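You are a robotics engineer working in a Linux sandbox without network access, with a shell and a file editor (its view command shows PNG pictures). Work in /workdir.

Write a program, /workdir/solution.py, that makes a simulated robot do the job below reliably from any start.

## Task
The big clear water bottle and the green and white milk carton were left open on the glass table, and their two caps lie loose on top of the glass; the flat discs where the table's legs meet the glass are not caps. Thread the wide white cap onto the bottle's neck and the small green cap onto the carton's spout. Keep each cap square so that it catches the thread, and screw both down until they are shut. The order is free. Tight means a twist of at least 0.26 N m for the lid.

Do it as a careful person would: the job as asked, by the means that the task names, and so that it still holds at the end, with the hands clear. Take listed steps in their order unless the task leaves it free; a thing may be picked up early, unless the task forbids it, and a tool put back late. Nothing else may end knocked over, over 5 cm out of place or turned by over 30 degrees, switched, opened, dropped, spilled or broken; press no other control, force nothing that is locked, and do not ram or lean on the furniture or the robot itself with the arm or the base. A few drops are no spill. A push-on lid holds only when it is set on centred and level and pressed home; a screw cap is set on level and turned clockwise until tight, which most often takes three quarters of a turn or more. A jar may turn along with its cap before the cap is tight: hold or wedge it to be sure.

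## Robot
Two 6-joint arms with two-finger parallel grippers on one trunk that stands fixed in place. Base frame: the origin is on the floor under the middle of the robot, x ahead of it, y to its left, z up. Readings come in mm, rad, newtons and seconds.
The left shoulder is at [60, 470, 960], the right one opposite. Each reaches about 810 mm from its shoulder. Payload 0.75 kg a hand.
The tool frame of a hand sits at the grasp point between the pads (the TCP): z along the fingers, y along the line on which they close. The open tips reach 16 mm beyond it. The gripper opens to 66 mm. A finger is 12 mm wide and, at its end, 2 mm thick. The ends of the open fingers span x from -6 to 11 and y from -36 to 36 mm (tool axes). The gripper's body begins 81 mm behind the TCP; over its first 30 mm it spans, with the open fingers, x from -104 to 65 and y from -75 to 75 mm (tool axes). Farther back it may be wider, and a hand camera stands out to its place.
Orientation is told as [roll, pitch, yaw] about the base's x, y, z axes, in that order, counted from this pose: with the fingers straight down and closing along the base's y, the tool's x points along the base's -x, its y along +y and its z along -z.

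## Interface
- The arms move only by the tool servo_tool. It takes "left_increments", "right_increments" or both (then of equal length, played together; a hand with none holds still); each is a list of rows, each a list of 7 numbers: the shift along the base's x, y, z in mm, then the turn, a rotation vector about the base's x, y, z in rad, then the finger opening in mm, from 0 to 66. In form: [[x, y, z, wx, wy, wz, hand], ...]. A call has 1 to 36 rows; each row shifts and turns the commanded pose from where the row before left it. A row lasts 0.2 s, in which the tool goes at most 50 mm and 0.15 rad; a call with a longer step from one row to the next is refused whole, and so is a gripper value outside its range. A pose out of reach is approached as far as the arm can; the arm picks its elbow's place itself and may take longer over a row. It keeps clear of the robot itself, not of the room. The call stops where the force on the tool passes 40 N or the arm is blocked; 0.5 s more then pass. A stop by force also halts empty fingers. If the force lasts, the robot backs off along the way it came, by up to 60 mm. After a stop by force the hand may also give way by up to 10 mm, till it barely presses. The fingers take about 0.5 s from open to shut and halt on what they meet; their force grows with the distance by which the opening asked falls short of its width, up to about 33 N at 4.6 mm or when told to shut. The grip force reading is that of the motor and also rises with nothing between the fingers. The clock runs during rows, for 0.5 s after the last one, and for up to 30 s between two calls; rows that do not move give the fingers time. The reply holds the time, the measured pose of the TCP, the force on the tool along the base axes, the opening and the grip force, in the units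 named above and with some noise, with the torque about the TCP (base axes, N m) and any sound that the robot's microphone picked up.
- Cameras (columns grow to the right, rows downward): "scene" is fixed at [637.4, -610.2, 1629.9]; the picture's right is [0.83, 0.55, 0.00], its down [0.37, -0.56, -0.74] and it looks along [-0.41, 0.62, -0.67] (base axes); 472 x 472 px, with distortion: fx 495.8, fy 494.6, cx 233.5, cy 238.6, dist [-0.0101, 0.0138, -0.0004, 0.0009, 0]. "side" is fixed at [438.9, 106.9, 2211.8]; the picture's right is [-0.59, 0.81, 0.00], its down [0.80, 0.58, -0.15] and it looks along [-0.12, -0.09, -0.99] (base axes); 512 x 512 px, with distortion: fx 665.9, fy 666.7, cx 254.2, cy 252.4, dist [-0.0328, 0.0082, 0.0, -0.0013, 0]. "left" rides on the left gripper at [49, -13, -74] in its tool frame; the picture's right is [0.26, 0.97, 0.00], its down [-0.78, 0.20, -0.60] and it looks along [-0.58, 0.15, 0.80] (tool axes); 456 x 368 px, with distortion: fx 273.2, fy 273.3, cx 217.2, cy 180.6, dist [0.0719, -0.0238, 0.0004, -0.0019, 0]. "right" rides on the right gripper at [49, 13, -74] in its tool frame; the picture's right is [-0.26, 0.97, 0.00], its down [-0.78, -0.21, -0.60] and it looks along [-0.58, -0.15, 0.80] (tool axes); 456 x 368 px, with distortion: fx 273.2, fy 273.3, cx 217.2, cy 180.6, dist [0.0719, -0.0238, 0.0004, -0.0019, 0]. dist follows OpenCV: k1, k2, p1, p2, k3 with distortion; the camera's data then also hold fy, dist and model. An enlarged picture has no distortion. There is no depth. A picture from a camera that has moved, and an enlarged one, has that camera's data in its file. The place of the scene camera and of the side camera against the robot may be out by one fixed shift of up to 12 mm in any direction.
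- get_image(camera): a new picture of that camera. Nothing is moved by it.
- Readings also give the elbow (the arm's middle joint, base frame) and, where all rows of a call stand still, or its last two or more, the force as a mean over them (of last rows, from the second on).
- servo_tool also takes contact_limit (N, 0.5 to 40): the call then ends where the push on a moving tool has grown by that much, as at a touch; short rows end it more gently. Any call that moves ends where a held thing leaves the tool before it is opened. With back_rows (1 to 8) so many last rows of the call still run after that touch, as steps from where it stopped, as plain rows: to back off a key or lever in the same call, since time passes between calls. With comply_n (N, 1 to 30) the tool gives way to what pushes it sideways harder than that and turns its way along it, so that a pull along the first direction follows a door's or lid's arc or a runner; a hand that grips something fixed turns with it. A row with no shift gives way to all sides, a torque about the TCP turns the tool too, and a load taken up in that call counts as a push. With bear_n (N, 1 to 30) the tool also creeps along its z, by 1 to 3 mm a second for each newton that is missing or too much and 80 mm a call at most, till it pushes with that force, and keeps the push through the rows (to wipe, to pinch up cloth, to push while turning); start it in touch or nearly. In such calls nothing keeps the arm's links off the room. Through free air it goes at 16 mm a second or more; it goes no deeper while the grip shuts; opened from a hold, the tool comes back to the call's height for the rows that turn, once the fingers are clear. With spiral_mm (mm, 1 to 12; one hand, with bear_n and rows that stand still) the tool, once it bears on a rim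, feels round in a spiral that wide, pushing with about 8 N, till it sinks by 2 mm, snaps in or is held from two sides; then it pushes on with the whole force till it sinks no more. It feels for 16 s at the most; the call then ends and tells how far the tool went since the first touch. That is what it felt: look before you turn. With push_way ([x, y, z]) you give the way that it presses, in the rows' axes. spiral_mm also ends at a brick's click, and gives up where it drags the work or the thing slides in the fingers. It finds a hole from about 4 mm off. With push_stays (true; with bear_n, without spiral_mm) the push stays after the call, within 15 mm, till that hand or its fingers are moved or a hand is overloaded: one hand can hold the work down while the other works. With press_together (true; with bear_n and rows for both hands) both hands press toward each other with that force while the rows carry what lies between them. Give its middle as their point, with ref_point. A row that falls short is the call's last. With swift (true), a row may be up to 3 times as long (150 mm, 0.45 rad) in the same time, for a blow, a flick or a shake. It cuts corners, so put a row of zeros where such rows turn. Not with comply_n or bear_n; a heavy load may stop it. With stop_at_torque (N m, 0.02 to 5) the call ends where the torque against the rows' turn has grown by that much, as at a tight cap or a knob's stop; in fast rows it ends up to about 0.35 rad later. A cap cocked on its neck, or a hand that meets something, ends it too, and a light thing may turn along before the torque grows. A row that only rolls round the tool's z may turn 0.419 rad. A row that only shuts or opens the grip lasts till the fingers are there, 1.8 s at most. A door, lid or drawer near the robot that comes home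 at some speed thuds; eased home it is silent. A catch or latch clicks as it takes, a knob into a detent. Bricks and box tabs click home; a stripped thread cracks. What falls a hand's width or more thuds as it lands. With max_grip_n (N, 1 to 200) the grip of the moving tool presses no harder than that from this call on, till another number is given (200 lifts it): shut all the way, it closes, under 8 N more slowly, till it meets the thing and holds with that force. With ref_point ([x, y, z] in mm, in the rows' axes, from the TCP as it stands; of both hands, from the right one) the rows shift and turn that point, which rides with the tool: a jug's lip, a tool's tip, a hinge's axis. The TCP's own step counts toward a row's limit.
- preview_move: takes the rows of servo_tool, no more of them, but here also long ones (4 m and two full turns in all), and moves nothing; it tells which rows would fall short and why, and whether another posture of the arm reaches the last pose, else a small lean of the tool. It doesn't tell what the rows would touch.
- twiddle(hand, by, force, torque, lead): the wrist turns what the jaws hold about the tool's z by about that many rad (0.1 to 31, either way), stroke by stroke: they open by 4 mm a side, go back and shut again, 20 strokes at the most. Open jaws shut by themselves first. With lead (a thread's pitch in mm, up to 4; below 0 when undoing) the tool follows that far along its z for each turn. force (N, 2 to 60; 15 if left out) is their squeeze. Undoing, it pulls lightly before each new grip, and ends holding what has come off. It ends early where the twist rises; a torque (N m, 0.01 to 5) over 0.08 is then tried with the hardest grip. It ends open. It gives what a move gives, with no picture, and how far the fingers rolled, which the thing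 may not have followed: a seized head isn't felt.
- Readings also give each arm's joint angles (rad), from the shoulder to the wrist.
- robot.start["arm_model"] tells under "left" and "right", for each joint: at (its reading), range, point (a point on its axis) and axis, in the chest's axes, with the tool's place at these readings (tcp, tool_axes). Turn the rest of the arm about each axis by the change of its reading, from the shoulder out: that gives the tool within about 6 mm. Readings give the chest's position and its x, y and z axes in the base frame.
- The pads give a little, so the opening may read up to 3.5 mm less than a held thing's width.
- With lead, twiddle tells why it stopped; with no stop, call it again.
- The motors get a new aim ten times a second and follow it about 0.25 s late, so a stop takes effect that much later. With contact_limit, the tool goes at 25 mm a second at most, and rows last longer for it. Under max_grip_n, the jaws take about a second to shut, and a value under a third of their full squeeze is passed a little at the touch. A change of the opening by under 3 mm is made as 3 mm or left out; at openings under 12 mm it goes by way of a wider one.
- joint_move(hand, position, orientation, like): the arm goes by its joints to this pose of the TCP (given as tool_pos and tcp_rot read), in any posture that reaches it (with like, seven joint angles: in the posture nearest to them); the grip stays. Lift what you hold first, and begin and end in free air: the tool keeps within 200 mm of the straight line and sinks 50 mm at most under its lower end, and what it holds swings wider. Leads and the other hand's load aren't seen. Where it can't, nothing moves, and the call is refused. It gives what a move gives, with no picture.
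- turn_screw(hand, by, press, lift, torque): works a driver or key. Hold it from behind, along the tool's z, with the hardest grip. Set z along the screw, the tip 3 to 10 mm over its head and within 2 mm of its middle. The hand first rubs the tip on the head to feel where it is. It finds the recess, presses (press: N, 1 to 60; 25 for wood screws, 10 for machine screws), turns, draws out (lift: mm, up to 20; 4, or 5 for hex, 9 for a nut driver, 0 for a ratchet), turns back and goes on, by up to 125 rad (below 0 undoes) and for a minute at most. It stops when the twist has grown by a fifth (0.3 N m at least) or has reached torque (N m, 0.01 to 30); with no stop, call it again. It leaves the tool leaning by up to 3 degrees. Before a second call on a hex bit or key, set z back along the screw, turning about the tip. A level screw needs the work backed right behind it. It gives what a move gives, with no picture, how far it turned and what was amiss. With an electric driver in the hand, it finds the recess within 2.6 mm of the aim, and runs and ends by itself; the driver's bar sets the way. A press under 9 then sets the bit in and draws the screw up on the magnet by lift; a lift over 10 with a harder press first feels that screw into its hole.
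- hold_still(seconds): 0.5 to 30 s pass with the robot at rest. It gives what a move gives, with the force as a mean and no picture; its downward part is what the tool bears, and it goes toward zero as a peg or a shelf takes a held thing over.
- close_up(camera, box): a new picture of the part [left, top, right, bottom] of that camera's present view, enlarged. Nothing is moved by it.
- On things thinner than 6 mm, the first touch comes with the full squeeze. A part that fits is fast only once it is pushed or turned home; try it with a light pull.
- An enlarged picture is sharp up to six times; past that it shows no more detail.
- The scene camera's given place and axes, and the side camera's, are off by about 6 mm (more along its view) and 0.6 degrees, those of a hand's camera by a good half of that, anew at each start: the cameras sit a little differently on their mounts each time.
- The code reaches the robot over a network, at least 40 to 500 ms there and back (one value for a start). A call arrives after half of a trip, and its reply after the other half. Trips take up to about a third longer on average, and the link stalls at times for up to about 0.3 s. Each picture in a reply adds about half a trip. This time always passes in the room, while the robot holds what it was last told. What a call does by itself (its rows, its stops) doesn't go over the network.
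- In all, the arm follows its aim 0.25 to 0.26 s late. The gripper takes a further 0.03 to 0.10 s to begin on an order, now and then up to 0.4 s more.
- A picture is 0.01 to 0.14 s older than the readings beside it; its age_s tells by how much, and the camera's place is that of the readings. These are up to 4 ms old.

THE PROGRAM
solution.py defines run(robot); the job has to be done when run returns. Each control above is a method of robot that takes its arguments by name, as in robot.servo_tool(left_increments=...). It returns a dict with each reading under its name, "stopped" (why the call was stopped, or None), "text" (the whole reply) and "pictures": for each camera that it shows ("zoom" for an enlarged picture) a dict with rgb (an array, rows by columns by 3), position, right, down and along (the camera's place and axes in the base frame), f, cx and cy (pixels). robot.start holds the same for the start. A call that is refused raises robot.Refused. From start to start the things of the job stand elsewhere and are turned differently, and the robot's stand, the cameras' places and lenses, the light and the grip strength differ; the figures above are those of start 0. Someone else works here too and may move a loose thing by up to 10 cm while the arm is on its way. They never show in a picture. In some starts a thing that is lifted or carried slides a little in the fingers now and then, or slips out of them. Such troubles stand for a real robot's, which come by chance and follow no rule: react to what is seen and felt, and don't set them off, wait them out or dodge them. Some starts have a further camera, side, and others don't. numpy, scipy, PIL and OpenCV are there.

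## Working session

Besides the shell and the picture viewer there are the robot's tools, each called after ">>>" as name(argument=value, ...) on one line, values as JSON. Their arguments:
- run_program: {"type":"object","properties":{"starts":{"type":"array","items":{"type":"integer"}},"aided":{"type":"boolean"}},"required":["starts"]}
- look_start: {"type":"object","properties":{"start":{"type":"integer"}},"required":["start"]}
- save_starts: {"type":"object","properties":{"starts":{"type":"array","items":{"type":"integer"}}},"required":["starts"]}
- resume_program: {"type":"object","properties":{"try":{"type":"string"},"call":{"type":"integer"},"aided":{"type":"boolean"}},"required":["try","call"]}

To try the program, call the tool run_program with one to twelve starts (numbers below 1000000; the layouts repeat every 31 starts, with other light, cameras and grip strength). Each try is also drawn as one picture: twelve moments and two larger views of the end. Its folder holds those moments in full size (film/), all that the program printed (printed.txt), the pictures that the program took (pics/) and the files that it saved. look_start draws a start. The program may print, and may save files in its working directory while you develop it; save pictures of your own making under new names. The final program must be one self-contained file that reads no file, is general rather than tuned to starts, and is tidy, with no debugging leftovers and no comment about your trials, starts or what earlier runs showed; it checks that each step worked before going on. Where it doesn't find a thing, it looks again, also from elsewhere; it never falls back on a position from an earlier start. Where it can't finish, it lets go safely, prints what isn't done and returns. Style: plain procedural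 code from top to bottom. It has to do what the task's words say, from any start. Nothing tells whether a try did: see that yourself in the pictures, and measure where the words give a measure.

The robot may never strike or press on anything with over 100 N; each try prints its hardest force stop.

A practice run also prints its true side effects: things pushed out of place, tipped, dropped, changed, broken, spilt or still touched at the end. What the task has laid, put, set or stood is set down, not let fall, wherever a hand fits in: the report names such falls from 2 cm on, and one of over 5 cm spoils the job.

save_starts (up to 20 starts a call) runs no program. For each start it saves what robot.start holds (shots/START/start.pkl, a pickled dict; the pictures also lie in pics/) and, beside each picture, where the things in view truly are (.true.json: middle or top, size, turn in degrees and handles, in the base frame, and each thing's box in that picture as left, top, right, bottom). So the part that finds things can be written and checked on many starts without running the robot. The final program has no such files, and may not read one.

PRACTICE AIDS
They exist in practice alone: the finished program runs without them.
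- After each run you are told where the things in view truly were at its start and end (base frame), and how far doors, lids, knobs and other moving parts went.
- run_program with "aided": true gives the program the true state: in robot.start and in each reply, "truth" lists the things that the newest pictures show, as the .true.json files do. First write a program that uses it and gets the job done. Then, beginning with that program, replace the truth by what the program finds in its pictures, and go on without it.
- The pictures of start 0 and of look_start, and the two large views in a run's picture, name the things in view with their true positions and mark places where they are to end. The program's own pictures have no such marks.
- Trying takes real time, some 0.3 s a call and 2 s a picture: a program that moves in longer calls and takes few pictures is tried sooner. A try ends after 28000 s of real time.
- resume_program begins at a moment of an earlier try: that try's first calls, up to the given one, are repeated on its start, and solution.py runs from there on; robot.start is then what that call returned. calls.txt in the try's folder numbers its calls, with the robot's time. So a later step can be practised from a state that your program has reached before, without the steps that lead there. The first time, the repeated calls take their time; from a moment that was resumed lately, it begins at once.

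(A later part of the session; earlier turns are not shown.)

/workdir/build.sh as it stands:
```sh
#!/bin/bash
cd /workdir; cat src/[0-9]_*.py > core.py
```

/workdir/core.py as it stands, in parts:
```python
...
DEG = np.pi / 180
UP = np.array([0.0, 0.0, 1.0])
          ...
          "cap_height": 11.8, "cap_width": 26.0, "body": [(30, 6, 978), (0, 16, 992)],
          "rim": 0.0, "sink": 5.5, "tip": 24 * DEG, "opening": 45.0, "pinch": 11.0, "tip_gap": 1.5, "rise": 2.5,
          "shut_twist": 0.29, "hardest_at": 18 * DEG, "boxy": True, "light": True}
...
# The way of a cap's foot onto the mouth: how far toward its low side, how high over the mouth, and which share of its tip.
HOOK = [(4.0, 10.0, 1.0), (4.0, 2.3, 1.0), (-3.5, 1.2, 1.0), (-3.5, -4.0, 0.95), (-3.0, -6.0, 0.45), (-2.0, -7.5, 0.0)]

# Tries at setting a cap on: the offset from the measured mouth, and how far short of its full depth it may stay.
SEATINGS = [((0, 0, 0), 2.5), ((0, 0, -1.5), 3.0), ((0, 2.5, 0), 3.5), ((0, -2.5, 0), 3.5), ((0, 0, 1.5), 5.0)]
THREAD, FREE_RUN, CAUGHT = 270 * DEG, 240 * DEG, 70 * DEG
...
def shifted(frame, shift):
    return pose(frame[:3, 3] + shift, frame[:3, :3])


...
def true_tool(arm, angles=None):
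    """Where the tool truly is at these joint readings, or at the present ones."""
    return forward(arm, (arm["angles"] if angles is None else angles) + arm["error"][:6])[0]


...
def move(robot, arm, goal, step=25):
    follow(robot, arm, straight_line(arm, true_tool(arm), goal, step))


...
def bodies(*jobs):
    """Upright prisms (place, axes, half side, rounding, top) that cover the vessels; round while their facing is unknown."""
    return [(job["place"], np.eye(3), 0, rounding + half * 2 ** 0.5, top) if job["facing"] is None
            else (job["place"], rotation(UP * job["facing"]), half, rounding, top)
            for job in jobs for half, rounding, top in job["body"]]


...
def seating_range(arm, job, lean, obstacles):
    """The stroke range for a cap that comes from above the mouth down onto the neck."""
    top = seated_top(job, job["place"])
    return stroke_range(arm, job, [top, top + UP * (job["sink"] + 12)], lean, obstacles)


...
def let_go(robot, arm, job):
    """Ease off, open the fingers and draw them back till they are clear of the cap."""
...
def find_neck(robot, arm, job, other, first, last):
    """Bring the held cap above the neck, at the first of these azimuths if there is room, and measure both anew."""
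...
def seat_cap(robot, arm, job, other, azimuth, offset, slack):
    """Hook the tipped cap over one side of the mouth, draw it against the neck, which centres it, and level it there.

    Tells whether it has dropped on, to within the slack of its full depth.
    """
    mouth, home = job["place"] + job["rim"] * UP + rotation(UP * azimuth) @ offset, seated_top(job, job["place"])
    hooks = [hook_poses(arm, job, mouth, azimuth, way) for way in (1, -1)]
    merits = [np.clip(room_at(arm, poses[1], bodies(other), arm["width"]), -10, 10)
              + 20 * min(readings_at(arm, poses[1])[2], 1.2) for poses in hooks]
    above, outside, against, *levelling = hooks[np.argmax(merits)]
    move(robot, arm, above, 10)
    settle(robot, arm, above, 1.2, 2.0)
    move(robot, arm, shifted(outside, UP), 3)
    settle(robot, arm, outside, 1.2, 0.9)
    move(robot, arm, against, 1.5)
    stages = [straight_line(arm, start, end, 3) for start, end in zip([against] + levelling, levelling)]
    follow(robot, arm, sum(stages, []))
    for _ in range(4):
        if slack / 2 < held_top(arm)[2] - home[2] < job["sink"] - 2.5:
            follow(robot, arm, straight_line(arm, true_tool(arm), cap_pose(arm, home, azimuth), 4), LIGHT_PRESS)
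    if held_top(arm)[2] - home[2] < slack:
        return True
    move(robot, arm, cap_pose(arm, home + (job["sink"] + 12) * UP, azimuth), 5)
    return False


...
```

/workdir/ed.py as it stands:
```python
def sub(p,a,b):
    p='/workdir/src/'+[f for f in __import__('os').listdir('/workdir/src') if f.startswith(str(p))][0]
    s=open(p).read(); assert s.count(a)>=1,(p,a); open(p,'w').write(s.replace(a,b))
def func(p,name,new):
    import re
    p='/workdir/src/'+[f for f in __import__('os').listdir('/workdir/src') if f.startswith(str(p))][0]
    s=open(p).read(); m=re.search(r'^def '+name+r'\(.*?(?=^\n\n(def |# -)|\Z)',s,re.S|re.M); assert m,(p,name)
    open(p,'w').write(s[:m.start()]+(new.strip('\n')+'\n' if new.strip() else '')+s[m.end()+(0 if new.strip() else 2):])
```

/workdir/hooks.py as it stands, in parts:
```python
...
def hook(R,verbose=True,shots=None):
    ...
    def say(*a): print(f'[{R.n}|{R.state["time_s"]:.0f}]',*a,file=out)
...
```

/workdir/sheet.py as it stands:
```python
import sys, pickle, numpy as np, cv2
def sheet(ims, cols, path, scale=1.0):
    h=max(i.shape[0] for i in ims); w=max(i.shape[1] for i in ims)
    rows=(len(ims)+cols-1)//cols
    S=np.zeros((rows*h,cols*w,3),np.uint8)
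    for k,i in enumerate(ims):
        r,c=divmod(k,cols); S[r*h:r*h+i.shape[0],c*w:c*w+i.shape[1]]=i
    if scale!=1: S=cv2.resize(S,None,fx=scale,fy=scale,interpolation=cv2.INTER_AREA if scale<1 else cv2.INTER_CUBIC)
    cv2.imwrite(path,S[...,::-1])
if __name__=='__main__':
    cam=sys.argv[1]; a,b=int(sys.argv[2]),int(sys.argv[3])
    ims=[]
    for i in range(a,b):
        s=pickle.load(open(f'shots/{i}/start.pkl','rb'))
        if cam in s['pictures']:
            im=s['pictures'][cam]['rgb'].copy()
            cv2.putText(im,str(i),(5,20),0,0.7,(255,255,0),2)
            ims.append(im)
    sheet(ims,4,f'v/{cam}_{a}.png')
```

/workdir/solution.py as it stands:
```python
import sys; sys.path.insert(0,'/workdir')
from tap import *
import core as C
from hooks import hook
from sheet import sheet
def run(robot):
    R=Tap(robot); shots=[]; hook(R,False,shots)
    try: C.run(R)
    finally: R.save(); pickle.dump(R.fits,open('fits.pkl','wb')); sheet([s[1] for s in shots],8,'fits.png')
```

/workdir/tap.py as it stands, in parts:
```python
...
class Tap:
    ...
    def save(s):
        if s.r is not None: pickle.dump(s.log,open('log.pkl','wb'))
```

```bash
cd /workdir && python t_hook.py 053; grep -n -B14 -A0 "UNSEATED" runs/053_start94/dbg.txt | cut -c1-200; grep -n -B14 -A8 "UNSEATED" runs/053_start120/dbg.txt | cut -c1-200
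```

```text
053_start105 gc ok    | bel out 9.2 side 0.1 h 3.7  true out 8 side 1 h 3.7 drag 0 t0 | bel out 2.1 side 0.1 h -1.2  true out 1 side -0 h -1.3 drag 1 t0
053_start108 gc ok    | bel out 8.5 side 0.7 h 4.3  true out 7 side 1 h 3.7 drag 0 t0 | bel out 1.8 side 0.7 h -2.0  true out -1 side 1 h -2.3 drag 1 t1
053_start110 gc ok    | bel out 9.8 side 0.9 h 1.3  true out 9 side 2 h 1.7 drag 0 t0 | bel out 2.2 side 0.9 h 1.4  true out 1 side 1 h 1.7 drag 1 t0
053_start120 gc ok    | bel out 9.0 side 0.2 h 2.8  true out 7 side 0 h 2.7 drag 0 t0 | bel out 1.0 side 0.2 h 0.2  true out -1 side 0 h -0.3 drag 1 t1
053_start94 gc FAIL  | bel out 8.2 side -1.0 h 0.1  true out 8 side 1 h -0.3 drag 0 t0 | bel out 2.3 side -1.0 h -0.6  true out 2 side 0 h -1.3 drag 3 t1
053_start94 gc FAIL  | bel out 9.7 side -0.3 h 0.0  true out 9 side 1 h -0.3 drag 0 t0 | bel out 1.4 side -0.3 h -0.5  true out 1 side 1 h -1.3 drag 4 t2
053_start94 gc ok    | bel out 8.8 side -0.1 h 1.1  true out 7 side 1 h -0.3 drag 0 t0 | bel out 3.1 side -0.1 h 0.8  true out 2 side 1 h -1.3 drag 0 t0
053_start96 gc ok    | bel out 9.3 side 0.3 h 4.1  true out 8 side -1 h 4.7 drag 0 t0 | bel out 2.3 side 0.3 h 1.1  true out 1 side 0 h 1.7 drag 1 t0
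053_start105 wc ok    | bel out 13.3 side 0.7 h 3.8  true out 9 side 1 h 4.7 drag 0 t0 | bel out 5.9 side 0.7 h -1.2  true out 2 side 1 h -0.3 drag 1 t1
053_start108 wc ok    | bel out 13.2 side 0.7 h 4.2  true out 8 side 1 h 4.7 drag 0 t0 | bel out 6.1 side 0.7 h -0.8  true out 1 side 0 h -0.3 drag 1 t1
053_start110 wc ok    | bel out 11.9 side 2.9 h 3.6  true out 7 side 2 h 3.7 drag 0 t0 | bel out 5.0 side 2.9 h -0.6  true out -0 side 2 h -0.3 drag 1 t1
053_start120 wc FAIL  | bel out 13.3 side -0.1 h 4.1  true out 10 side -0 h 1.7 drag 0 t0 | bel out 5.2 side -0.1 h -3.0  true out 2 side 1 h -5.3 drag 1 t1
053_start120 wc FAIL  | bel out 12.4 side 0.4 h -0.4  true out 7 side 1 h -2.3 drag 0 t0 | bel out 6.0 side 0.4 h -1.1  true out 1 side 0 h -3.3 drag 2 t1
053_start120 wc ok    | bel out 12.0 side 2.1 h 4.2  true out 8 side 1 h 4.7 drag 0 t0 | bel out 6.1 side 2.1 h 0.7  true out 3 side 1 h 0.7 drag 1 t0
053_start94 wc ok    | bel out 13.4 side 0.1 h 2.1  true out 9 side -1 h 0.7 drag 0 t0 | bel out 5.8 side 0.1 h -2.0  true out 1 side -1 h -3.3 drag 1 t1
053_start96 wc ok    | bel out 12.7 side 0.8 h 2.3  true out 8 side 0 h 2.7 drag 0 t0 | bel out 6.7 side 0.8 h 0.6  true out 2 side 1 h 0.7 drag 1 t1
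9-[23|51] neck [474.02 126.65 982.93] err [-0.2 -0.3 -0.1 -1.3  1.  -4.5  0.3 -0.1 -0.1] [ 1.  -0.2  4. ]
10-[24|51] plan left 9.0 250 20
11-[26|57] measure 761 NO
12-[29|60] measure 761 ok [284.7  44.7 755.1] [-3.3  2.7 -6.2] m0.81 s1.00
13-[32|62] measure 761 ok [284.5  45.4 759. ] [0.  0.9 0.6] m0.86 s1.00
14-[43|77] settle False 8 [ 2.21 -3.34  5.91] [-0.74 -0.85  0.08]
15-[52|87] settle False 8 [ 1.56 -0.08  1.08] [-0.41 -0.46  1.11]
16-[56|91] held [-0.3  0.9 10.2] [-0.34  0.   -0.94] scale 1.007 fit [0.1 0.5 0.4] [-0. -0.] m0.73 26.0 33.2
17-[58|93] held [-0.3  0.9 10.2] [-0.34  0.   -0.94] scale 1.007 fit [0.1 0.6 0.4] [-0.3  0.2] m0.82 26.0 33.1
18-[58|93] FETCH_CAP  [474.  126.7 982.9] tw 0.00 rel 0 turned 0 along 0 gc[292, 49, 771] y-91 t0 carton[480, 134, 866] y97 t0
19-[60|100] held [-0.3  0.9 10.2] [-0.34  0.   -0.94] scale 1.007 fit [-0.  -0.1 -0.2] [1.4 0.2] m0.59 26.0 32.2
20-[61|100] measure 983 ok [473.  127.2 984.9] [-1.   0.6  1.9] m0.75 s1.00
21-[64|106]   move [-8.2  1.1  4.9] gc[472, 133, 988] y19 t23 carton[480, 134, 866] y97 t0
22-[66|109]   move [-2.3  1.   4.2] gc[478, 134, 987] y19 t23 carton[483, 134, 867] y97 t1
23:[68|113] UNSEATED rel 0 turned 0 along 0 gc[480, 135, 1002] y18 t1 carton[480, 134, 866] y97 t0
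24-[70|116] held [-0.3  0.9 10.2] [-0.34  0.   -0.94] scale 1.007 fit [ 0.  -0.1 -0.4] [ 0.6 -0. ] m0.72 26.0 33.1
25-[71|116] measure 983 ok [473.2 127.2 984.9] [-1.2 -0.1  1.9] m0.78 s1.00
26-[74|122]   move [-9.7  0.4  4.8] gc[471, 133, 988] y19 t23 carton[480, 134, 866] y97 t0
27-[75|124]   move [-1.4  0.3  4.3] gc[479, 133, 987] y18 t23 carton[484, 134, 867] y97 t2
28:[77|128] UNSEATED rel 0 turned 0 along 0 gc[479, 132, 1001] y17 t1 carton[480, 134, 866] y97 t0
79-[159|230] measure 1011 ok [ 426.8    0.9 1010.7] [-1.6  0.9 -0.7] m0.73 s1.00
80-[162|234] measure 1011 ok [ 428.3    0.9 1011. ] [ 0.7  0.6 -0.2] m0.74 s1.00
81-[162|234] neck [ 428.18    0.72 1011.24] err [-0.5  0.1  0.   1.6  0.2  1.7  0.3 -0.1  0. ] [-2.6 -3.4  5.1]
82-[162|234] plan right 5.0 100 40
83-[164|238] measure 778 NO
84-[167|241] measure 778 ok [ 309.4 -131.   779.8] [-10.6  -1.    1.6] m0.90 s1.00
85-[170|243] measure 778 ok [ 308.9 -129.8  779.4] [-0.3  0.3  0. ] m0.74 s1.00
86-[179|253] held [-7.1  0.3 -5.8] [-0.64  0.01 -0.77] scale 1.002 fit [ 0.  -0.1  0. ] [-0.3  1.6] m0.83 44.5 33.0
87-[181|255] held [-7.1  0.3 -5.8] [-0.64  0.01 -0.77] scale 1.002 fit [ 0.  -0.2  0. ] [-0.2  1.6] m0.82 44.8 32.4
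88-[181|255] FETCH_CAP  [ 428.2    0.7 1011.2] tw 0.00 rel 0 turned 0 along 0 wc[309, -130, 779] y-90 t1 bottle[430, 0, 894] y-90 t0
89-[183|259] held [-7.1  0.3 -5.8] [-0.64  0.01 -0.77] scale 1.002 fit [ 0.1  0.3 -0.5] [0.9 0.5] m0.80 43.7 30.2
90-[184|259] measure 1011 ok [ 428.9    1.3 1010. ] [ 0.7  0.6 -1.2] m0.76 s0.61
91-[187|264]   move [ -3.9 -12.7  26.1] wc[427, -10, 1054] y-108 t20 bottle[430, 0, 894] y-90 t0
92-[190|268]   move [-1.6 -4.9 19. ] wc[430, -2, 1047] y-108 t20 bottle[431, 1, 895] y-90 t1
93:[196|279] UNSEATED rel 0 turned 0 along 0 wc[429, -6, 1057] y-109 t0 bottle[424, -11, 894] y-90 t0
94-[198|281] held [-3.6  0.3 -4.3] [-0.64  0.01 -0.77] scale 1.002 fit [-0.1 -0.1  0. ] [-0.5 -0.3] m0.78 43.6 29.5
95-[199|281] measure 1011 ok [ 422.7   -9.5 1010.3] [-5.6 -9.3 -1. ] m0.71 s0.47
96-[202|286]   move [ -4.1 -11.7  21.6] wc[422, -18, 1050] y-108 t23 bottle[424, -11, 894] y-90 t0
97-[203|288]   move [-1.8 -5.7 20.9] wc[424, -12, 1049] y-108 t23 bottle[425, -9, 895] y-90 t1
98:[209|298] UNSEATED rel 0 turned 0 along 0 wc[425, -18, 1066] y-109 t1 bottle[422, -21, 894] y-90 t0
99-[211|300] held [-0.9  0.3 -2.6] [-0.64  0.01 -0.77] scale 1.002 fit [-0.1 -0.1  0. ] [-0.5  0.1] m0.76 43.6 30.5
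100-[212|300] measure 1011 ok [ 420.8  -19.7 1009.9] [-1.5 -9.3 -1.3] m0.71 s0.41
101-[214|304]   move [ -5.2 -11.   26.2] wc[418, -28, 1057] y-108 t20 bottle[422, -21, 894] y-90 t0
102-[218|309]   move [-1.8 -6.2 22.7] wc[421, -24, 1053] y-108 t20 bottle[422, -20, 894] y-90 t0
103-[220|314] SEATED rel 0 turned 0 along 0 wc[422, -20, 1031] y-108 t0 bottle[422, -21, 894] y-90 t0
104-[221|317]   step 33/32 press 6 [ 419.2  -20.2 1045.6] [-10. -18.  -1.] e1.13 tw -0.01 strain 0 rel 30 turned 33 along 0 wc[421, -22, 1030] y-141 t0 bottle[421, -23, 894] y-93 t0
105-[222|319]   step 31/32 press 6 [ 419.5  -15.6 1045.1] [ -9. -17.  -2.] e0.88 tw -0.01 strain 0 rel 54 turned 65 along 0 wc[421, -17, 1030] y-172 t0 bottle[421, -17, 894] y-100 t0
106-[222|319] TURN_CAP  [ 419.5  -15.6 1045.7] tw 0.00 rel 54 turned 65 along 0 wc[421, -17, 1030] y-172 t0 bottle[421, -17, 894] y-100 t0
```

```bash
cd /workdir && python - <<'EOF'
from ed import *
sub(0,'''HOOK = [(4.0, 10.0, 1.0), (4.0, 2.3, 1.0), (-3.5, 1.2, 1.0), (-3.5, -4.0, 0.95), (-3.0, -6.0, 0.45), (-2.0, -7.5, 0.0)]''',
'''HOOK = [(4.0, 10.0, 1.0), (4.0, 3.0, 1.0), (-3.5, 2.5, 1.0), (-3.5, -1.5, 0.7), (-3.0, -4.5, 0.35), (-2.0, -7.5, 0.0)]''')
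sub(0,'"tip": 24 * DEG','"tip": 26 * DEG')
sub(0,'''SEATINGS = [((0, 0, 0), 2.5), ((0, 0, -1.5), 3.0), ((0, 2.5, 0), 3.5), ((0, -2.5, 0), 3.5), ((0, 0, 1.5), 5.0)]''',
'''SEATINGS = [((0, 0, 0), 2.5), ((0, 0, 1.5), 3.0), ((0, 0, -2), 3.0), ((0, 2.5, 0), 3.5), ((0, -2.5, 0), 5.0)]''')
sub(7,'move(robot, arm, shifted(outside, UP), 3)','move(robot, arm, shifted(outside, 1.5 * UP), 3)')
EOF
./build.sh
cat > hook_solution.py <<'EOF'
import sys; sys.path.insert(0,'/workdir')
from tap import *
import core as C
from core import *
from hooks import hook
def run(robot):
    R=Tap(robot); say,wrap=hook(R,False,None)
    def st(robot,arm,job,other):
        for off in [(0,0,0),(0,0,2),(0,0,-2),(0,2,0),(0,-2,0),(2,0,0),(-2,0,0)]:
            first,last,_=C.seating_range(arm,job,arm["held"]["lean"],bodies(other))
            C.find_neck(robot,arm,job,other,first,last)
            ok=C.seat_cap(robot,arm,job,other,first,off,2.5)
            say('RESULT',off,ok); print('RESULT',off,ok)
            if ok and off!=(-2,0,0): C.move(robot,arm,shifted(true_tool(arm),(job['sink']+12)*UP),5)
        C.let_go(robot,arm,job)
    C.start_thread=st; C.tighten=C.leave_as_found=lambda *a:None; C.ATTEMPTS=1
    try: C.run(R)
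    finally: R.save()
EOF
cp hook_solution.py solution.py
```

```text
(no output)
```

>>> run_program(starts=[94,120,79], aided=true)

```text
start 94: the program ran to its end; ended at 463 s after 283 calls; force stops 0; side effects: none; picture: runs/054_start94/film.png
truly, at the start (base frame, mm): big water bottle middle [430.0, -50.0, 894.0], turned -90.0 degrees; milk carton middle [480.0, 134.0, 866.0], turned 97.0 degrees; lid middle [310.0, -180.0, 764.0], turned -90.0 degrees; lid middle [290.0, 50.0, 755.0], turned -90.0 degrees
truly, at the end (base frame, mm): big water bottle middle [423.0, -53.0, 894.0], turned -89.0 degrees; milk carton middle [463.0, 137.0, 866.0], turned 99.0 degrees; lid middle [456.0, 134.0, 984.0], turned 40.0 degrees
RESULT (0, 0, 0) True
RESULT (0, 0, 2) False
RESULT (0, 0, -2) False
RESULT (0, 2, 0) True
RESULT (0, -2, 0) False
RESULT (2, 0, 0) True
RESULT (-2, 0, 0) False
RESULT (0, 0, 0) True
RESULT (0, 0, 2) True
RESULT (0, 0, -2) True
RESULT (0, 2, 0) True
RESULT (0, -2, 0) True
RESULT (2, 0, 0) True
RESULT (-2, 0, 0) True
Done: the green cap on the carton is shut, with a twist of 0.00 N m.
Done: the white cap on the bottle is shut, with a twist of 0.00 N m.

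start 120: the program ran to its end; ended at 392 s after 260 calls; force stops 0; side effects: none; picture: runs/054_start120/film.png
truly, at the start (base frame, mm): big water bottle middle [430.0, 0.0, 894.0], turned -90.0 degrees; milk carton middle [444.0, 128.0, 866.0], turned 10.0 degrees; lid middle [310.0, -130.0, 764.0], turned -90.0 degrees; lid middle [290.0, 100.0, 755.0], turned -90.0 degrees
truly, at the end (base frame, mm): big water bottle middle [424.0, -30.0, 894.0], turned -89.0 degrees; milk carton middle [435.0, 138.0, 866.0], turned 11.0 degrees; lid middle [435.0, 138.0, 984.0], turned 17.0 degrees
RESULT (0, 0, 0) True
RESULT (0, 0, 2) False
RESULT (0, 0, -2) True
RESULT (0, 2, 0) True
RESULT (0, -2, 0) True
RESULT (2, 0, 0) True
RESULT (-2, 0, 0) True
RESULT (0, 0, 0) True
RESULT (0, 0, 2) True
RESULT (0, 0, -2) True
RESULT (0, 2, 0) False
RESULT (0, -2, 0) True
RESULT (2, 0, 0) True
RESULT (-2, 0, 0) True
Done: the green cap on the carton is shut, with a twist of 0.00 N m.
Done: the white cap on the bottle is shut, with a twist of 0.00 N m.

start 79: the program ran to its end; ended at 396 s after 270 calls; force stops 0; side effects: none; picture: runs/054_start79/film.png
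truly, at the start (base frame, mm): big water bottle middle [430.0, 0.0, 894.0], turned -90.0 degrees; milk carton middle [474.0, 165.0, 866.0], turned -162.0 degrees; lid middle [290.0, 100.0, 755.0], turned -90.0 degrees
truly, at the end (base frame, mm): big water bottle middle [441.0, -10.0, 894.0], turned -89.0 degrees; milk carton middle [468.0, 163.0, 866.0], turned -163.0 degrees; lid middle [468.0, 163.0, 984.0], turned -4.0 degrees
RESULT (0, 0, 0) True
RESULT (0, 0, 2) True
RESULT (0, 0, -2) True
RESULT (0, 2, 0) False
RESULT (0, -2, 0) False
RESULT (2, 0, 0) True
RESULT (-2, 0, 0) True
RESULT (0, 0, 0) True
RESULT (0, 0, 2) True
RESULT (0, 0, -2) True
RESULT (0, 2, 0) True
RESULT (0, -2, 0) False
RESULT (2, 0, 0) False
RESULT (-2, 0, 0) True
Done: the green cap on the carton is shut, with a twist of 0.00 N m.
Done: the white cap on the bottle is shut, with a twist of 0.00 N m.
```

```bash
cd /workdir; python t_hook.py 054; grep -A9 "RESULT (0, 0, 0)" runs/054_start94/dbg.txt | head -12 | cut -c1-200; grep -B9 "RESULT (-2, 0, 0)" runs/054_start94/dbg.txt | head -10 | cut -c1-200
```

```text
054_start120 gc ok    | bel out 8.9 side -1.5 h 2.1  true out 7 side -2 h 0.7 drag 0 t0 | bel out 2.0 side -1.5 h 0.9  true out -0 side -2 h -0.3 drag 2 t1
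054_start120 gc FAIL  | bel out 8.4 side 3.4 h 6.8  true out 8 side 2 h 7.7 drag 0 t0 | bel out 2.0 side 3.4 h 4.3  true out 2 side 2 h 4.7 drag 0 t0
054_start120 gc ok    | bel out 10.7 side 1.7 h 1.6  true out 10 side -0 h 1.7 drag 0 t0 | bel out 2.0 side 1.7 h -1.4  true out 2 side 0 h -1.3 drag 0 t0
054_start120 gc ok    | bel out 9.5 side -0.2 h 4.6  true out 8 side -1 h 4.7 drag 0 t0 | bel out 2.1 side -0.2 h 1.0  true out 1 side -1 h 1.7 drag 1 t1
054_start120 gc ok    | bel out 10.4 side 2.4 h 3.3  true out 9 side 2 h 3.7 drag 0 t0 | bel out 1.2 side 2.4 h 2.3  true out 0 side 2 h 2.7 drag 1 t1
054_start120 gc ok    | bel out 8.4 side -0.3 h 6.8  true out 7 side -2 h 6.7 drag 0 t0 | bel out -0.5 side -0.3 h 0.2  true out -1 side -2 h 0.7 drag 2 t1
054_start120 gc ok    | bel out 11.1 side 1.5 h 3.8  true out 10 side 1 h 3.7 drag 0 t0 | bel out 4.0 side 1.5 h -1.3  true out 3 side 1 h -1.3 drag 0 t0
054_start79 gc ok    | bel out 9.8 side 0.3 h 4.1  true out 9 side 1 h 3.7 drag 0 t0 | bel out 1.4 side 0.3 h -0.8  true out -0 side 1 h -1.3 drag 1 t1
054_start79 gc ok    | bel out 10.0 side -1.2 h 7.8  true out 9 side -1 h 5.7 drag 0 t0 | bel out 2.5 side -1.2 h 3.1  true out 2 side -0 h 0.7 drag 0 t0
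054_start79 gc ok    | bel out 9.9 side 0.7 h 2.0  true out 10 side 1 h 2.7 drag 0 t0 | bel out 2.6 side 0.7 h 0.3  true out 3 side 1 h 0.7 drag 0 t0
054_start79 gc FAIL  | bel out 10.2 side 0.4 h 1.5  true out 8 side 0 h -0.3 drag 0 t0 | bel out 2.4 side 0.4 h 2.6  true out 1 side 0 h 0.7 drag 1 t0
054_start79 gc FAIL  | bel out 8.8 side 3.4 h 3.3  true out 7 side 4 h 3.7 drag 0 t0 | bel out 1.9 side 3.4 h 2.9  true out 1 side 4 h 2.7 drag 2 t1
054_start79 gc ok    | bel out 8.1 side 0.1 h 3.9  true out 7 side 1 h 3.7 drag 0 t0 | bel out -0.1 side 0.1 h 1.1  true out 0 side 1 h 1.7 drag 2 t1
054_start79 gc ok    | bel out 12.1 side 1.9 h 2.2  true out 11 side 3 h 1.7 drag 0 t0 | bel out 3.8 side 1.9 h 2.4  true out 3 side 3 h 1.7 drag 0 t0
054_start94 gc ok    | bel out 9.8 side -0.9 h 2.6  true out 10 side 2 h 2.7 drag 0 t0 | bel out 2.0 side -0.9 h 0.8  true out 1 side 1 h -0.3 drag 1 t0
054_start94 gc FAIL  | bel out 10.2 side -2.1 h 4.5  true out 10 side -0 h 1.7 drag 0 t0 | bel out 2.1 side -2.1 h 0.9  true out 3 side -0 h -2.3 drag 0 t0
054_start94 gc FAIL  | bel out 10.1 side -1.0 h 4.0  true out 12 side 1 h 4.7 drag 0 t0 | bel out 1.6 side -1.0 h -2.0  true out 2 side 1 h -1.3 drag 2 t1
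054_start94 gc ok    | bel out 9.2 side -2.3 h 2.8  true out 10 side 0 h 3.7 drag 0 t0 | bel out 1.6 side -2.3 h 1.7  true out 3 side -1 h 1.7 drag 0 t0
054_start94 gc FAIL  | bel out 10.3 side 1.9 h 2.3  true out 11 side 4 h 2.7 drag 0 t0 | bel out 1.9 side 1.9 h 0.3  true out 2 side 4 h 0.7 drag 2 t1
054_start94 gc ok    | bel out 6.2 side -1.7 h 2.2  true out 7 side 0 h 2.7 drag 0 t0 | bel out -0.5 side -1.7 h -1.3  true out -0 side -1 h -1.3 drag 1 t1
054_start94 gc FAIL  | bel out 11.4 side -0.1 h 4.3  true out 12 side 2 h 4.7 drag 0 t0 | bel out 3.9 side -0.1 h -0.9  true out 4 side 1 h -0.3 drag 0 t0
054_start120 wc ok    | bel out 13.7 side 1.8 h 2.3  true out 11 side 2 h 2.7 drag 0 t0 | bel out 5.8 side 1.8 h 1.6  true out 4 side 2 h 1.7 drag 1 t0
054_start120 wc ok    | bel out 15.1 side 0.7 h 8.4  true out 11 side 1 h 10.7 drag 0 t0 | bel out 6.4 side 0.7 h 2.7  true out 3 side 2 h 4.7 drag 1 t0
054_start120 wc ok    | bel out 12.5 side 3.3 h 2.7  true out 9 side 3 h 4.7 drag 0 t0 | bel out 6.1 side 3.3 h -2.3  true out 3 side 3 h -0.3 drag 1 t0
054_start120 wc FAIL  | bel out 12.1 side -4.6 h 6.3  true out 9 side -4 h 8.7 drag 0 t0 | bel out 5.8 side -4.6 h 2.2  true out 2 side -3 h 4.7 drag 1 t0
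054_start120 wc ok    | bel out 12.2 side 2.0 h 6.6  true out 8 side 2 h 8.7 drag 0 t0 | bel out 4.5 side 2.0 h -1.3  true out 1 side 1 h 0.7 drag 2 t1
054_start120 wc ok    | bel out 11.3 side 3.2 h 4.0  true out 7 side 3 h 5.7 drag 0 t0 | bel out 3.6 side 3.2 h -1.1  true out 0 side 3 h 0.7 drag 2 t1
054_start120 wc ok    | bel out 14.3 side -1.1 h 7.5  true out 12 side -1 h 9.7 drag 0 t0 | bel out 7.4 side -1.1 h 1.4  true out 5 side -0 h 3.7 drag 0 t0
054_start79 wc ok    | bel out 12.1 side 1.6 h 4.9  true out 6 side 1 h 4.7 drag 0 t0 | bel out 7.1 side 1.6 h 2.3  true out 2 side 1 h 2.7 drag 2 t1
054_start79 wc ok    | bel out 13.6 side 1.2 h 8.5  true out 8 side 1 h 8.7 drag 0 t0 | bel out 7.3 side 1.2 h 2.7  true out 2 side 1 h 2.7 drag 1 t1
054_start79 wc ok    | bel out 13.3 side 1.8 h 3.1  true out 7 side 0 h 3.7 drag 0 t0 | bel out 5.4 side 1.8 h -1.0  true out -1 side -0 h -0.3 drag 3 t1
054_start79 wc ok    | bel out 12.6 side -0.3 h 5.0  true out 7 side -0 h 5.7 drag 0 t0 | bel out 5.7 side -0.3 h 2.4  true out -1 side -0 h 2.7 drag 2 t1
054_start79 wc FAIL  | bel out 12.0 side 4.1 h 4.6  true out 6 side 2 h 4.7 drag 0 t0 | bel out 5.7 side 4.1 h 0.9  true out -1 side 2 h 0.7 drag 3 t1
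054_start79 wc FAIL  | bel out 11.2 side 1.5 h 6.6  true out 5 side 1 h 6.7 drag 0 t0 | bel out 4.5 side 1.5 h 4.6  true out -2 side 1 h 3.7 drag 3 t2
054_start79 wc ok    | bel out 13.8 side 3.5 h 5.2  true out 7 side 2 h 4.7 drag 0 t0 | bel out 7.9 side 3.5 h -0.5  true out 2 side 2 h -0.3 drag 1 t1
054_start94 wc ok    | bel out 13.1 side -1.0 h 4.0  true out 8 side -0 h 3.7 drag 0 t0 | bel out 5.2 side -1.0 h 2.4  true out 0 side -1 h 1.7 drag 1 t1
054_start94 wc ok    | bel out 12.7 side 1.4 h 8.1  true out 8 side 1 h 7.7 drag 0 t0 | bel out 5.9 side 1.4 h 0.6  true out 1 side -0 h -0.3 drag 1 t1
054_start94 wc ok    | bel out 13.5 side -2.3 h 5.1  true out 9 side -2 h 3.7 drag 0 t0 | bel out 5.3 side -2.3 h 2.1  true out 0 side -1 h 0.7 drag 2 t1
054_start94 wc ok    | bel out 13.7 side 1.9 h 4.8  true out 9 side -0 h 4.7 drag 0 t0 | bel out 5.9 side 1.9 h 4.0  true out 1 side -1 h 3.7 drag 2 t1
054_start94 wc ok    | bel out 12.5 side 2.2 h 5.0  true out 7 side 1 h 4.7 drag 0 t0 | bel out 5.1 side 2.2 h 3.4  true out -1 side 2 h 2.7 drag 2 t1
054_start94 wc ok    | bel out 9.3 side 3.6 h 5.9  true out 4 side 0 h 5.7 drag 0 t0 | bel out 2.6 side 3.6 h -0.3  true out -1 side -0 h -1.3 drag 3 t1
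054_start94 wc ok    | bel out 14.1 side 1.3 h 2.5  true out 9 side 1 h 1.7 drag 0 t0 | bel out 9.0 side 1.3 h 1.8  true out 4 side 1 h 1.7 drag 0 t0
[65|111] RESULT (0, 0, 0) True
[68|116] held [-1.1  0.9 11.1] [-0.33  0.   -0.94] scale 1.010 fit [-0.7 -0.1  0.6] [-1.2  0.1] m0.69 26.0 33.0
[69|116] measure 983 ok [468.9 126.8 984.8] [-6.5 -2.9  1.7] m0.79 s1.00
[75|125]   move [-10.3  -1.3   9.3] gc[465, 128, 990] y24 t26 carton[475, 131, 866] y98 t0
[78|130]   move [-2.7  1.3  5.7] gc[472, 130, 986] y25 t27 carton[475, 131, 867] y98 t0
[80|134] UNSEATED rel 0 turned 0 along 0 gc[471, 131, 995] y22 t0 carton[469, 133, 866] y99 t0
[80|134] RESULT (0, 0, 2) False
[82|136] held [ 1.5  0.9 16.1] [-0.33  0.   -0.94] scale 1.010 fit [-0.7 -0.1  0.6] [ 0.5 -0.1] m0.70 25.8 33.1
[83|136] measure 983 ok [463.2 128.4 984.6] [-6.7  1.6  1.5] m0.78 s1.00
[85|140]   move [-10.   -2.    8.8] gc[458, 129, 993] y29 t26 carton[469, 133, 866] y99 t0
--
[187|310] RESULT (0, 0, 0) True
[114|186]   move [-6.4  0.9  7. ] gc[459, 134, 991] y39 t26 carton[466, 135, 866] y98 t0
[119|193]   move [0.3 1.8 3.5] gc[466, 136, 987] y38 t26 carton[467, 136, 867] y98 t1
[120|196] SEATED rel 0 turned 0 along 0 gc[470, 135, 984] y35 t1 carton[468, 135, 867] y99 t1
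[120|196] RESULT (2, 0, 0) True
[123|200] held [ 1.5  0.9 16.1] [-0.33  0.   -0.94] scale 1.010 fit [-0.6 -0.2  0.2] [0.6 0.2] m0.71 25.8 33.1
[124|200] measure 983 ok [457.2 133.1 984.5] [-4.1  1.5  1.5] m0.76 s1.00
[126|205]   move [-11.2  -2.3   9.1] gc[452, 133, 993] y39 t26 carton[463, 137, 866] y99 t0
[130|210]   move [-3.8 -0.7  3.9] gc[459, 135, 988] y38 t25 carton[463, 137, 866] y99 t0
[132|214] UNSEATED rel 0 turned 0 along 0 gc[461, 136, 1003] y37 t0 carton[463, 137, 866] y99 t0
[132|214] RESULT (-2, 0, 0) False
```

```bash
cd /workdir && python - <<'EOF'
from ed import *
sub(0,'''SEATINGS = [((0, 0, 0), 2.5), ((0, 0, 1.5), 3.0), ((0, 0, -2), 3.0), ((0, 2.5, 0), 3.5), ((0, -2.5, 0), 5.0)]''',
'''SEATINGS = [((0, 0, 0), 2.5), ((0, 0, 0), 3.0), ((0, 2, 0), 3.5), ((0, -2, 0), 3.5), ((0, 0, -1.5), 5.0)]''')
EOF
./build.sh; cp core.py core55.py; cp core.py solution.py; python -c "import solution"
```

```text
(no output)
```

>>> run_program(starts=[1000,1013,1026,1039,1052,1065])

```text
start 1000: the program ran to its end; ended at 366 s after 252 calls; force stops 0; side effects: none; picture: runs/055_start1000/film.png
truly, at the start (base frame, mm): big water bottle middle [430.0, -50.0, 894.0], turned -90.0 degrees; milk carton middle [317.0, 179.0, 866.0], turned 152.0 degrees; lid middle [310.0, -180.0, 764.0], turned -90.0 degrees; lid middle [290.0, 50.0, 755.0], turned -90.0 degrees
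truly, at the end (base frame, mm): big water bottle middle [427.0, -52.0, 894.0], turned -88.0 degrees; milk carton middle [312.0, 181.0, 866.0], turned 149.0 degrees; lid middle [312.0, 181.0, 981.0], turned -151.0 degrees
Done: the green cap on the carton is shut, with a twist of 0.38 N m.
Done: the white cap on the bottle is shut, with a twist of 0.64 N m.

start 1013: the program ran to its end; ended at 457 s after 254 calls; force stops 0; side effects: none; picture: runs/055_start1013/film.png
truly, at the start (base frame, mm): big water bottle middle [430.0, 0.0, 894.0], turned -90.0 degrees; milk carton middle [407.0, 207.0, 866.0], turned 43.0 degrees; lid middle [310.0, -130.0, 764.0], turned -90.0 degrees; lid middle [290.0, 100.0, 755.0], turned -90.0 degrees
truly, at the end (base frame, mm): big water bottle middle [436.0, -7.0, 894.0], turned -90.0 degrees; milk carton middle [402.0, 203.0, 866.0], turned 41.0 degrees; lid middle [402.0, 203.0, 981.0], turned 36.0 degrees
Done: the green cap on the carton is shut, with a twist of 0.32 N m.
Done: the white cap on the bottle is shut, with a twist of 0.59 N m.

start 1026: the program ran to its end; ended at 504 s after 342 calls; force stops 0; side effects: none; picture: runs/055_start1026/film.png
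truly, at the start (base frame, mm): big water bottle middle [430.0, 0.0, 894.0], turned -90.0 degrees; milk carton middle [467.0, 146.0, 866.0], turned -35.0 degrees; lid middle [310.0, -130.0, 764.0], turned -90.0 degrees; lid middle [290.0, 100.0, 755.0], turned -90.0 degrees
truly, at the end (base frame, mm): big water bottle middle [436.0, -5.0, 894.0], turned -65.0 degrees; milk carton middle [450.0, 164.0, 866.0], turned -35.0 degrees; lid middle [450.0, 164.0, 981.0], turned 112.0 degrees
Done: the green cap on the carton is shut, with a twist of 0.35 N m.
Done: the white cap on the bottle is shut, with a twist of 0.52 N m.

start 1039: the program ran to its end; ended at 500 s after 265 calls; force stops 0; side effects: none; picture: runs/055_start1039/film.png
truly, at the start (base frame, mm): big water bottle middle [430.0, 0.0, 894.0], turned -90.0 degrees; milk carton middle [330.0, 234.0, 866.0], turned 130.0 degrees; lid middle [310.0, -130.0, 764.0], turned -90.0 degrees; lid middle [290.0, 100.0, 755.0], turned -90.0 degrees
truly, at the end (base frame, mm): big water bottle middle [424.0, 6.0, 894.0], turned -93.0 degrees; milk carton middle [335.0, 230.0, 866.0], turned 129.0 degrees; lid middle [335.0, 230.0, 981.0], turned -147.0 degrees
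Done: the green cap on the carton is shut, with a twist of 0.42 N m.
Done: the white cap on the bottle is shut, with a twist of 0.49 N m.

start 1052: the program ran to its end; ended at 400 s after 213 calls; force stops 0; side effects: none; picture: runs/055_start1052/film.png
truly, at the start (base frame, mm): big water bottle middle [491.0, 150.0, 894.0], turned 160.0 degrees; milk carton middle [332.0, 225.0, 866.0], turned 150.0 degrees; lid middle [290.0, 150.0, 755.0], turned -90.0 degrees
truly, at the end (base frame, mm): big water bottle middle [489.0, 146.0, 894.0], turned 167.0 degrees; milk carton middle [332.0, 222.0, 866.0], turned 147.0 degrees; lid middle [332.0, 222.0, 981.0], turned 72.0 degrees; lid middle [489.0, 146.0, 1027.0], turned 80.0 degrees
Done: the green cap on the carton is shut, with a twist of 0.37 N m.
Done: the white cap on the bottle is shut, with a twist of 0.63 N m.

start 1065: the program ran to its end; ended at 401 s after 273 calls; force stops 0; side effects: none; picture: runs/055_start1065/film.png
truly, at the start (base frame, mm): big water bottle middle [430.0, 0.0, 894.0], turned -90.0 degrees; milk carton middle [382.0, 186.0, 866.0], turned 58.0 degrees; lid middle [290.0, 100.0, 755.0], turned -90.0 degrees
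truly, at the end (base frame, mm): big water bottle middle [430.0, -1.0, 894.0], turned -88.0 degrees; milk carton middle [387.0, 181.0, 866.0], turned 55.0 degrees; lid middle [387.0, 181.0, 981.0], turned -154.0 degrees
Done: the green cap on the carton is shut, with a twist of 0.38 N m.
Done: the white cap on the bottle is shut, with a twist of 0.56 N m.
```

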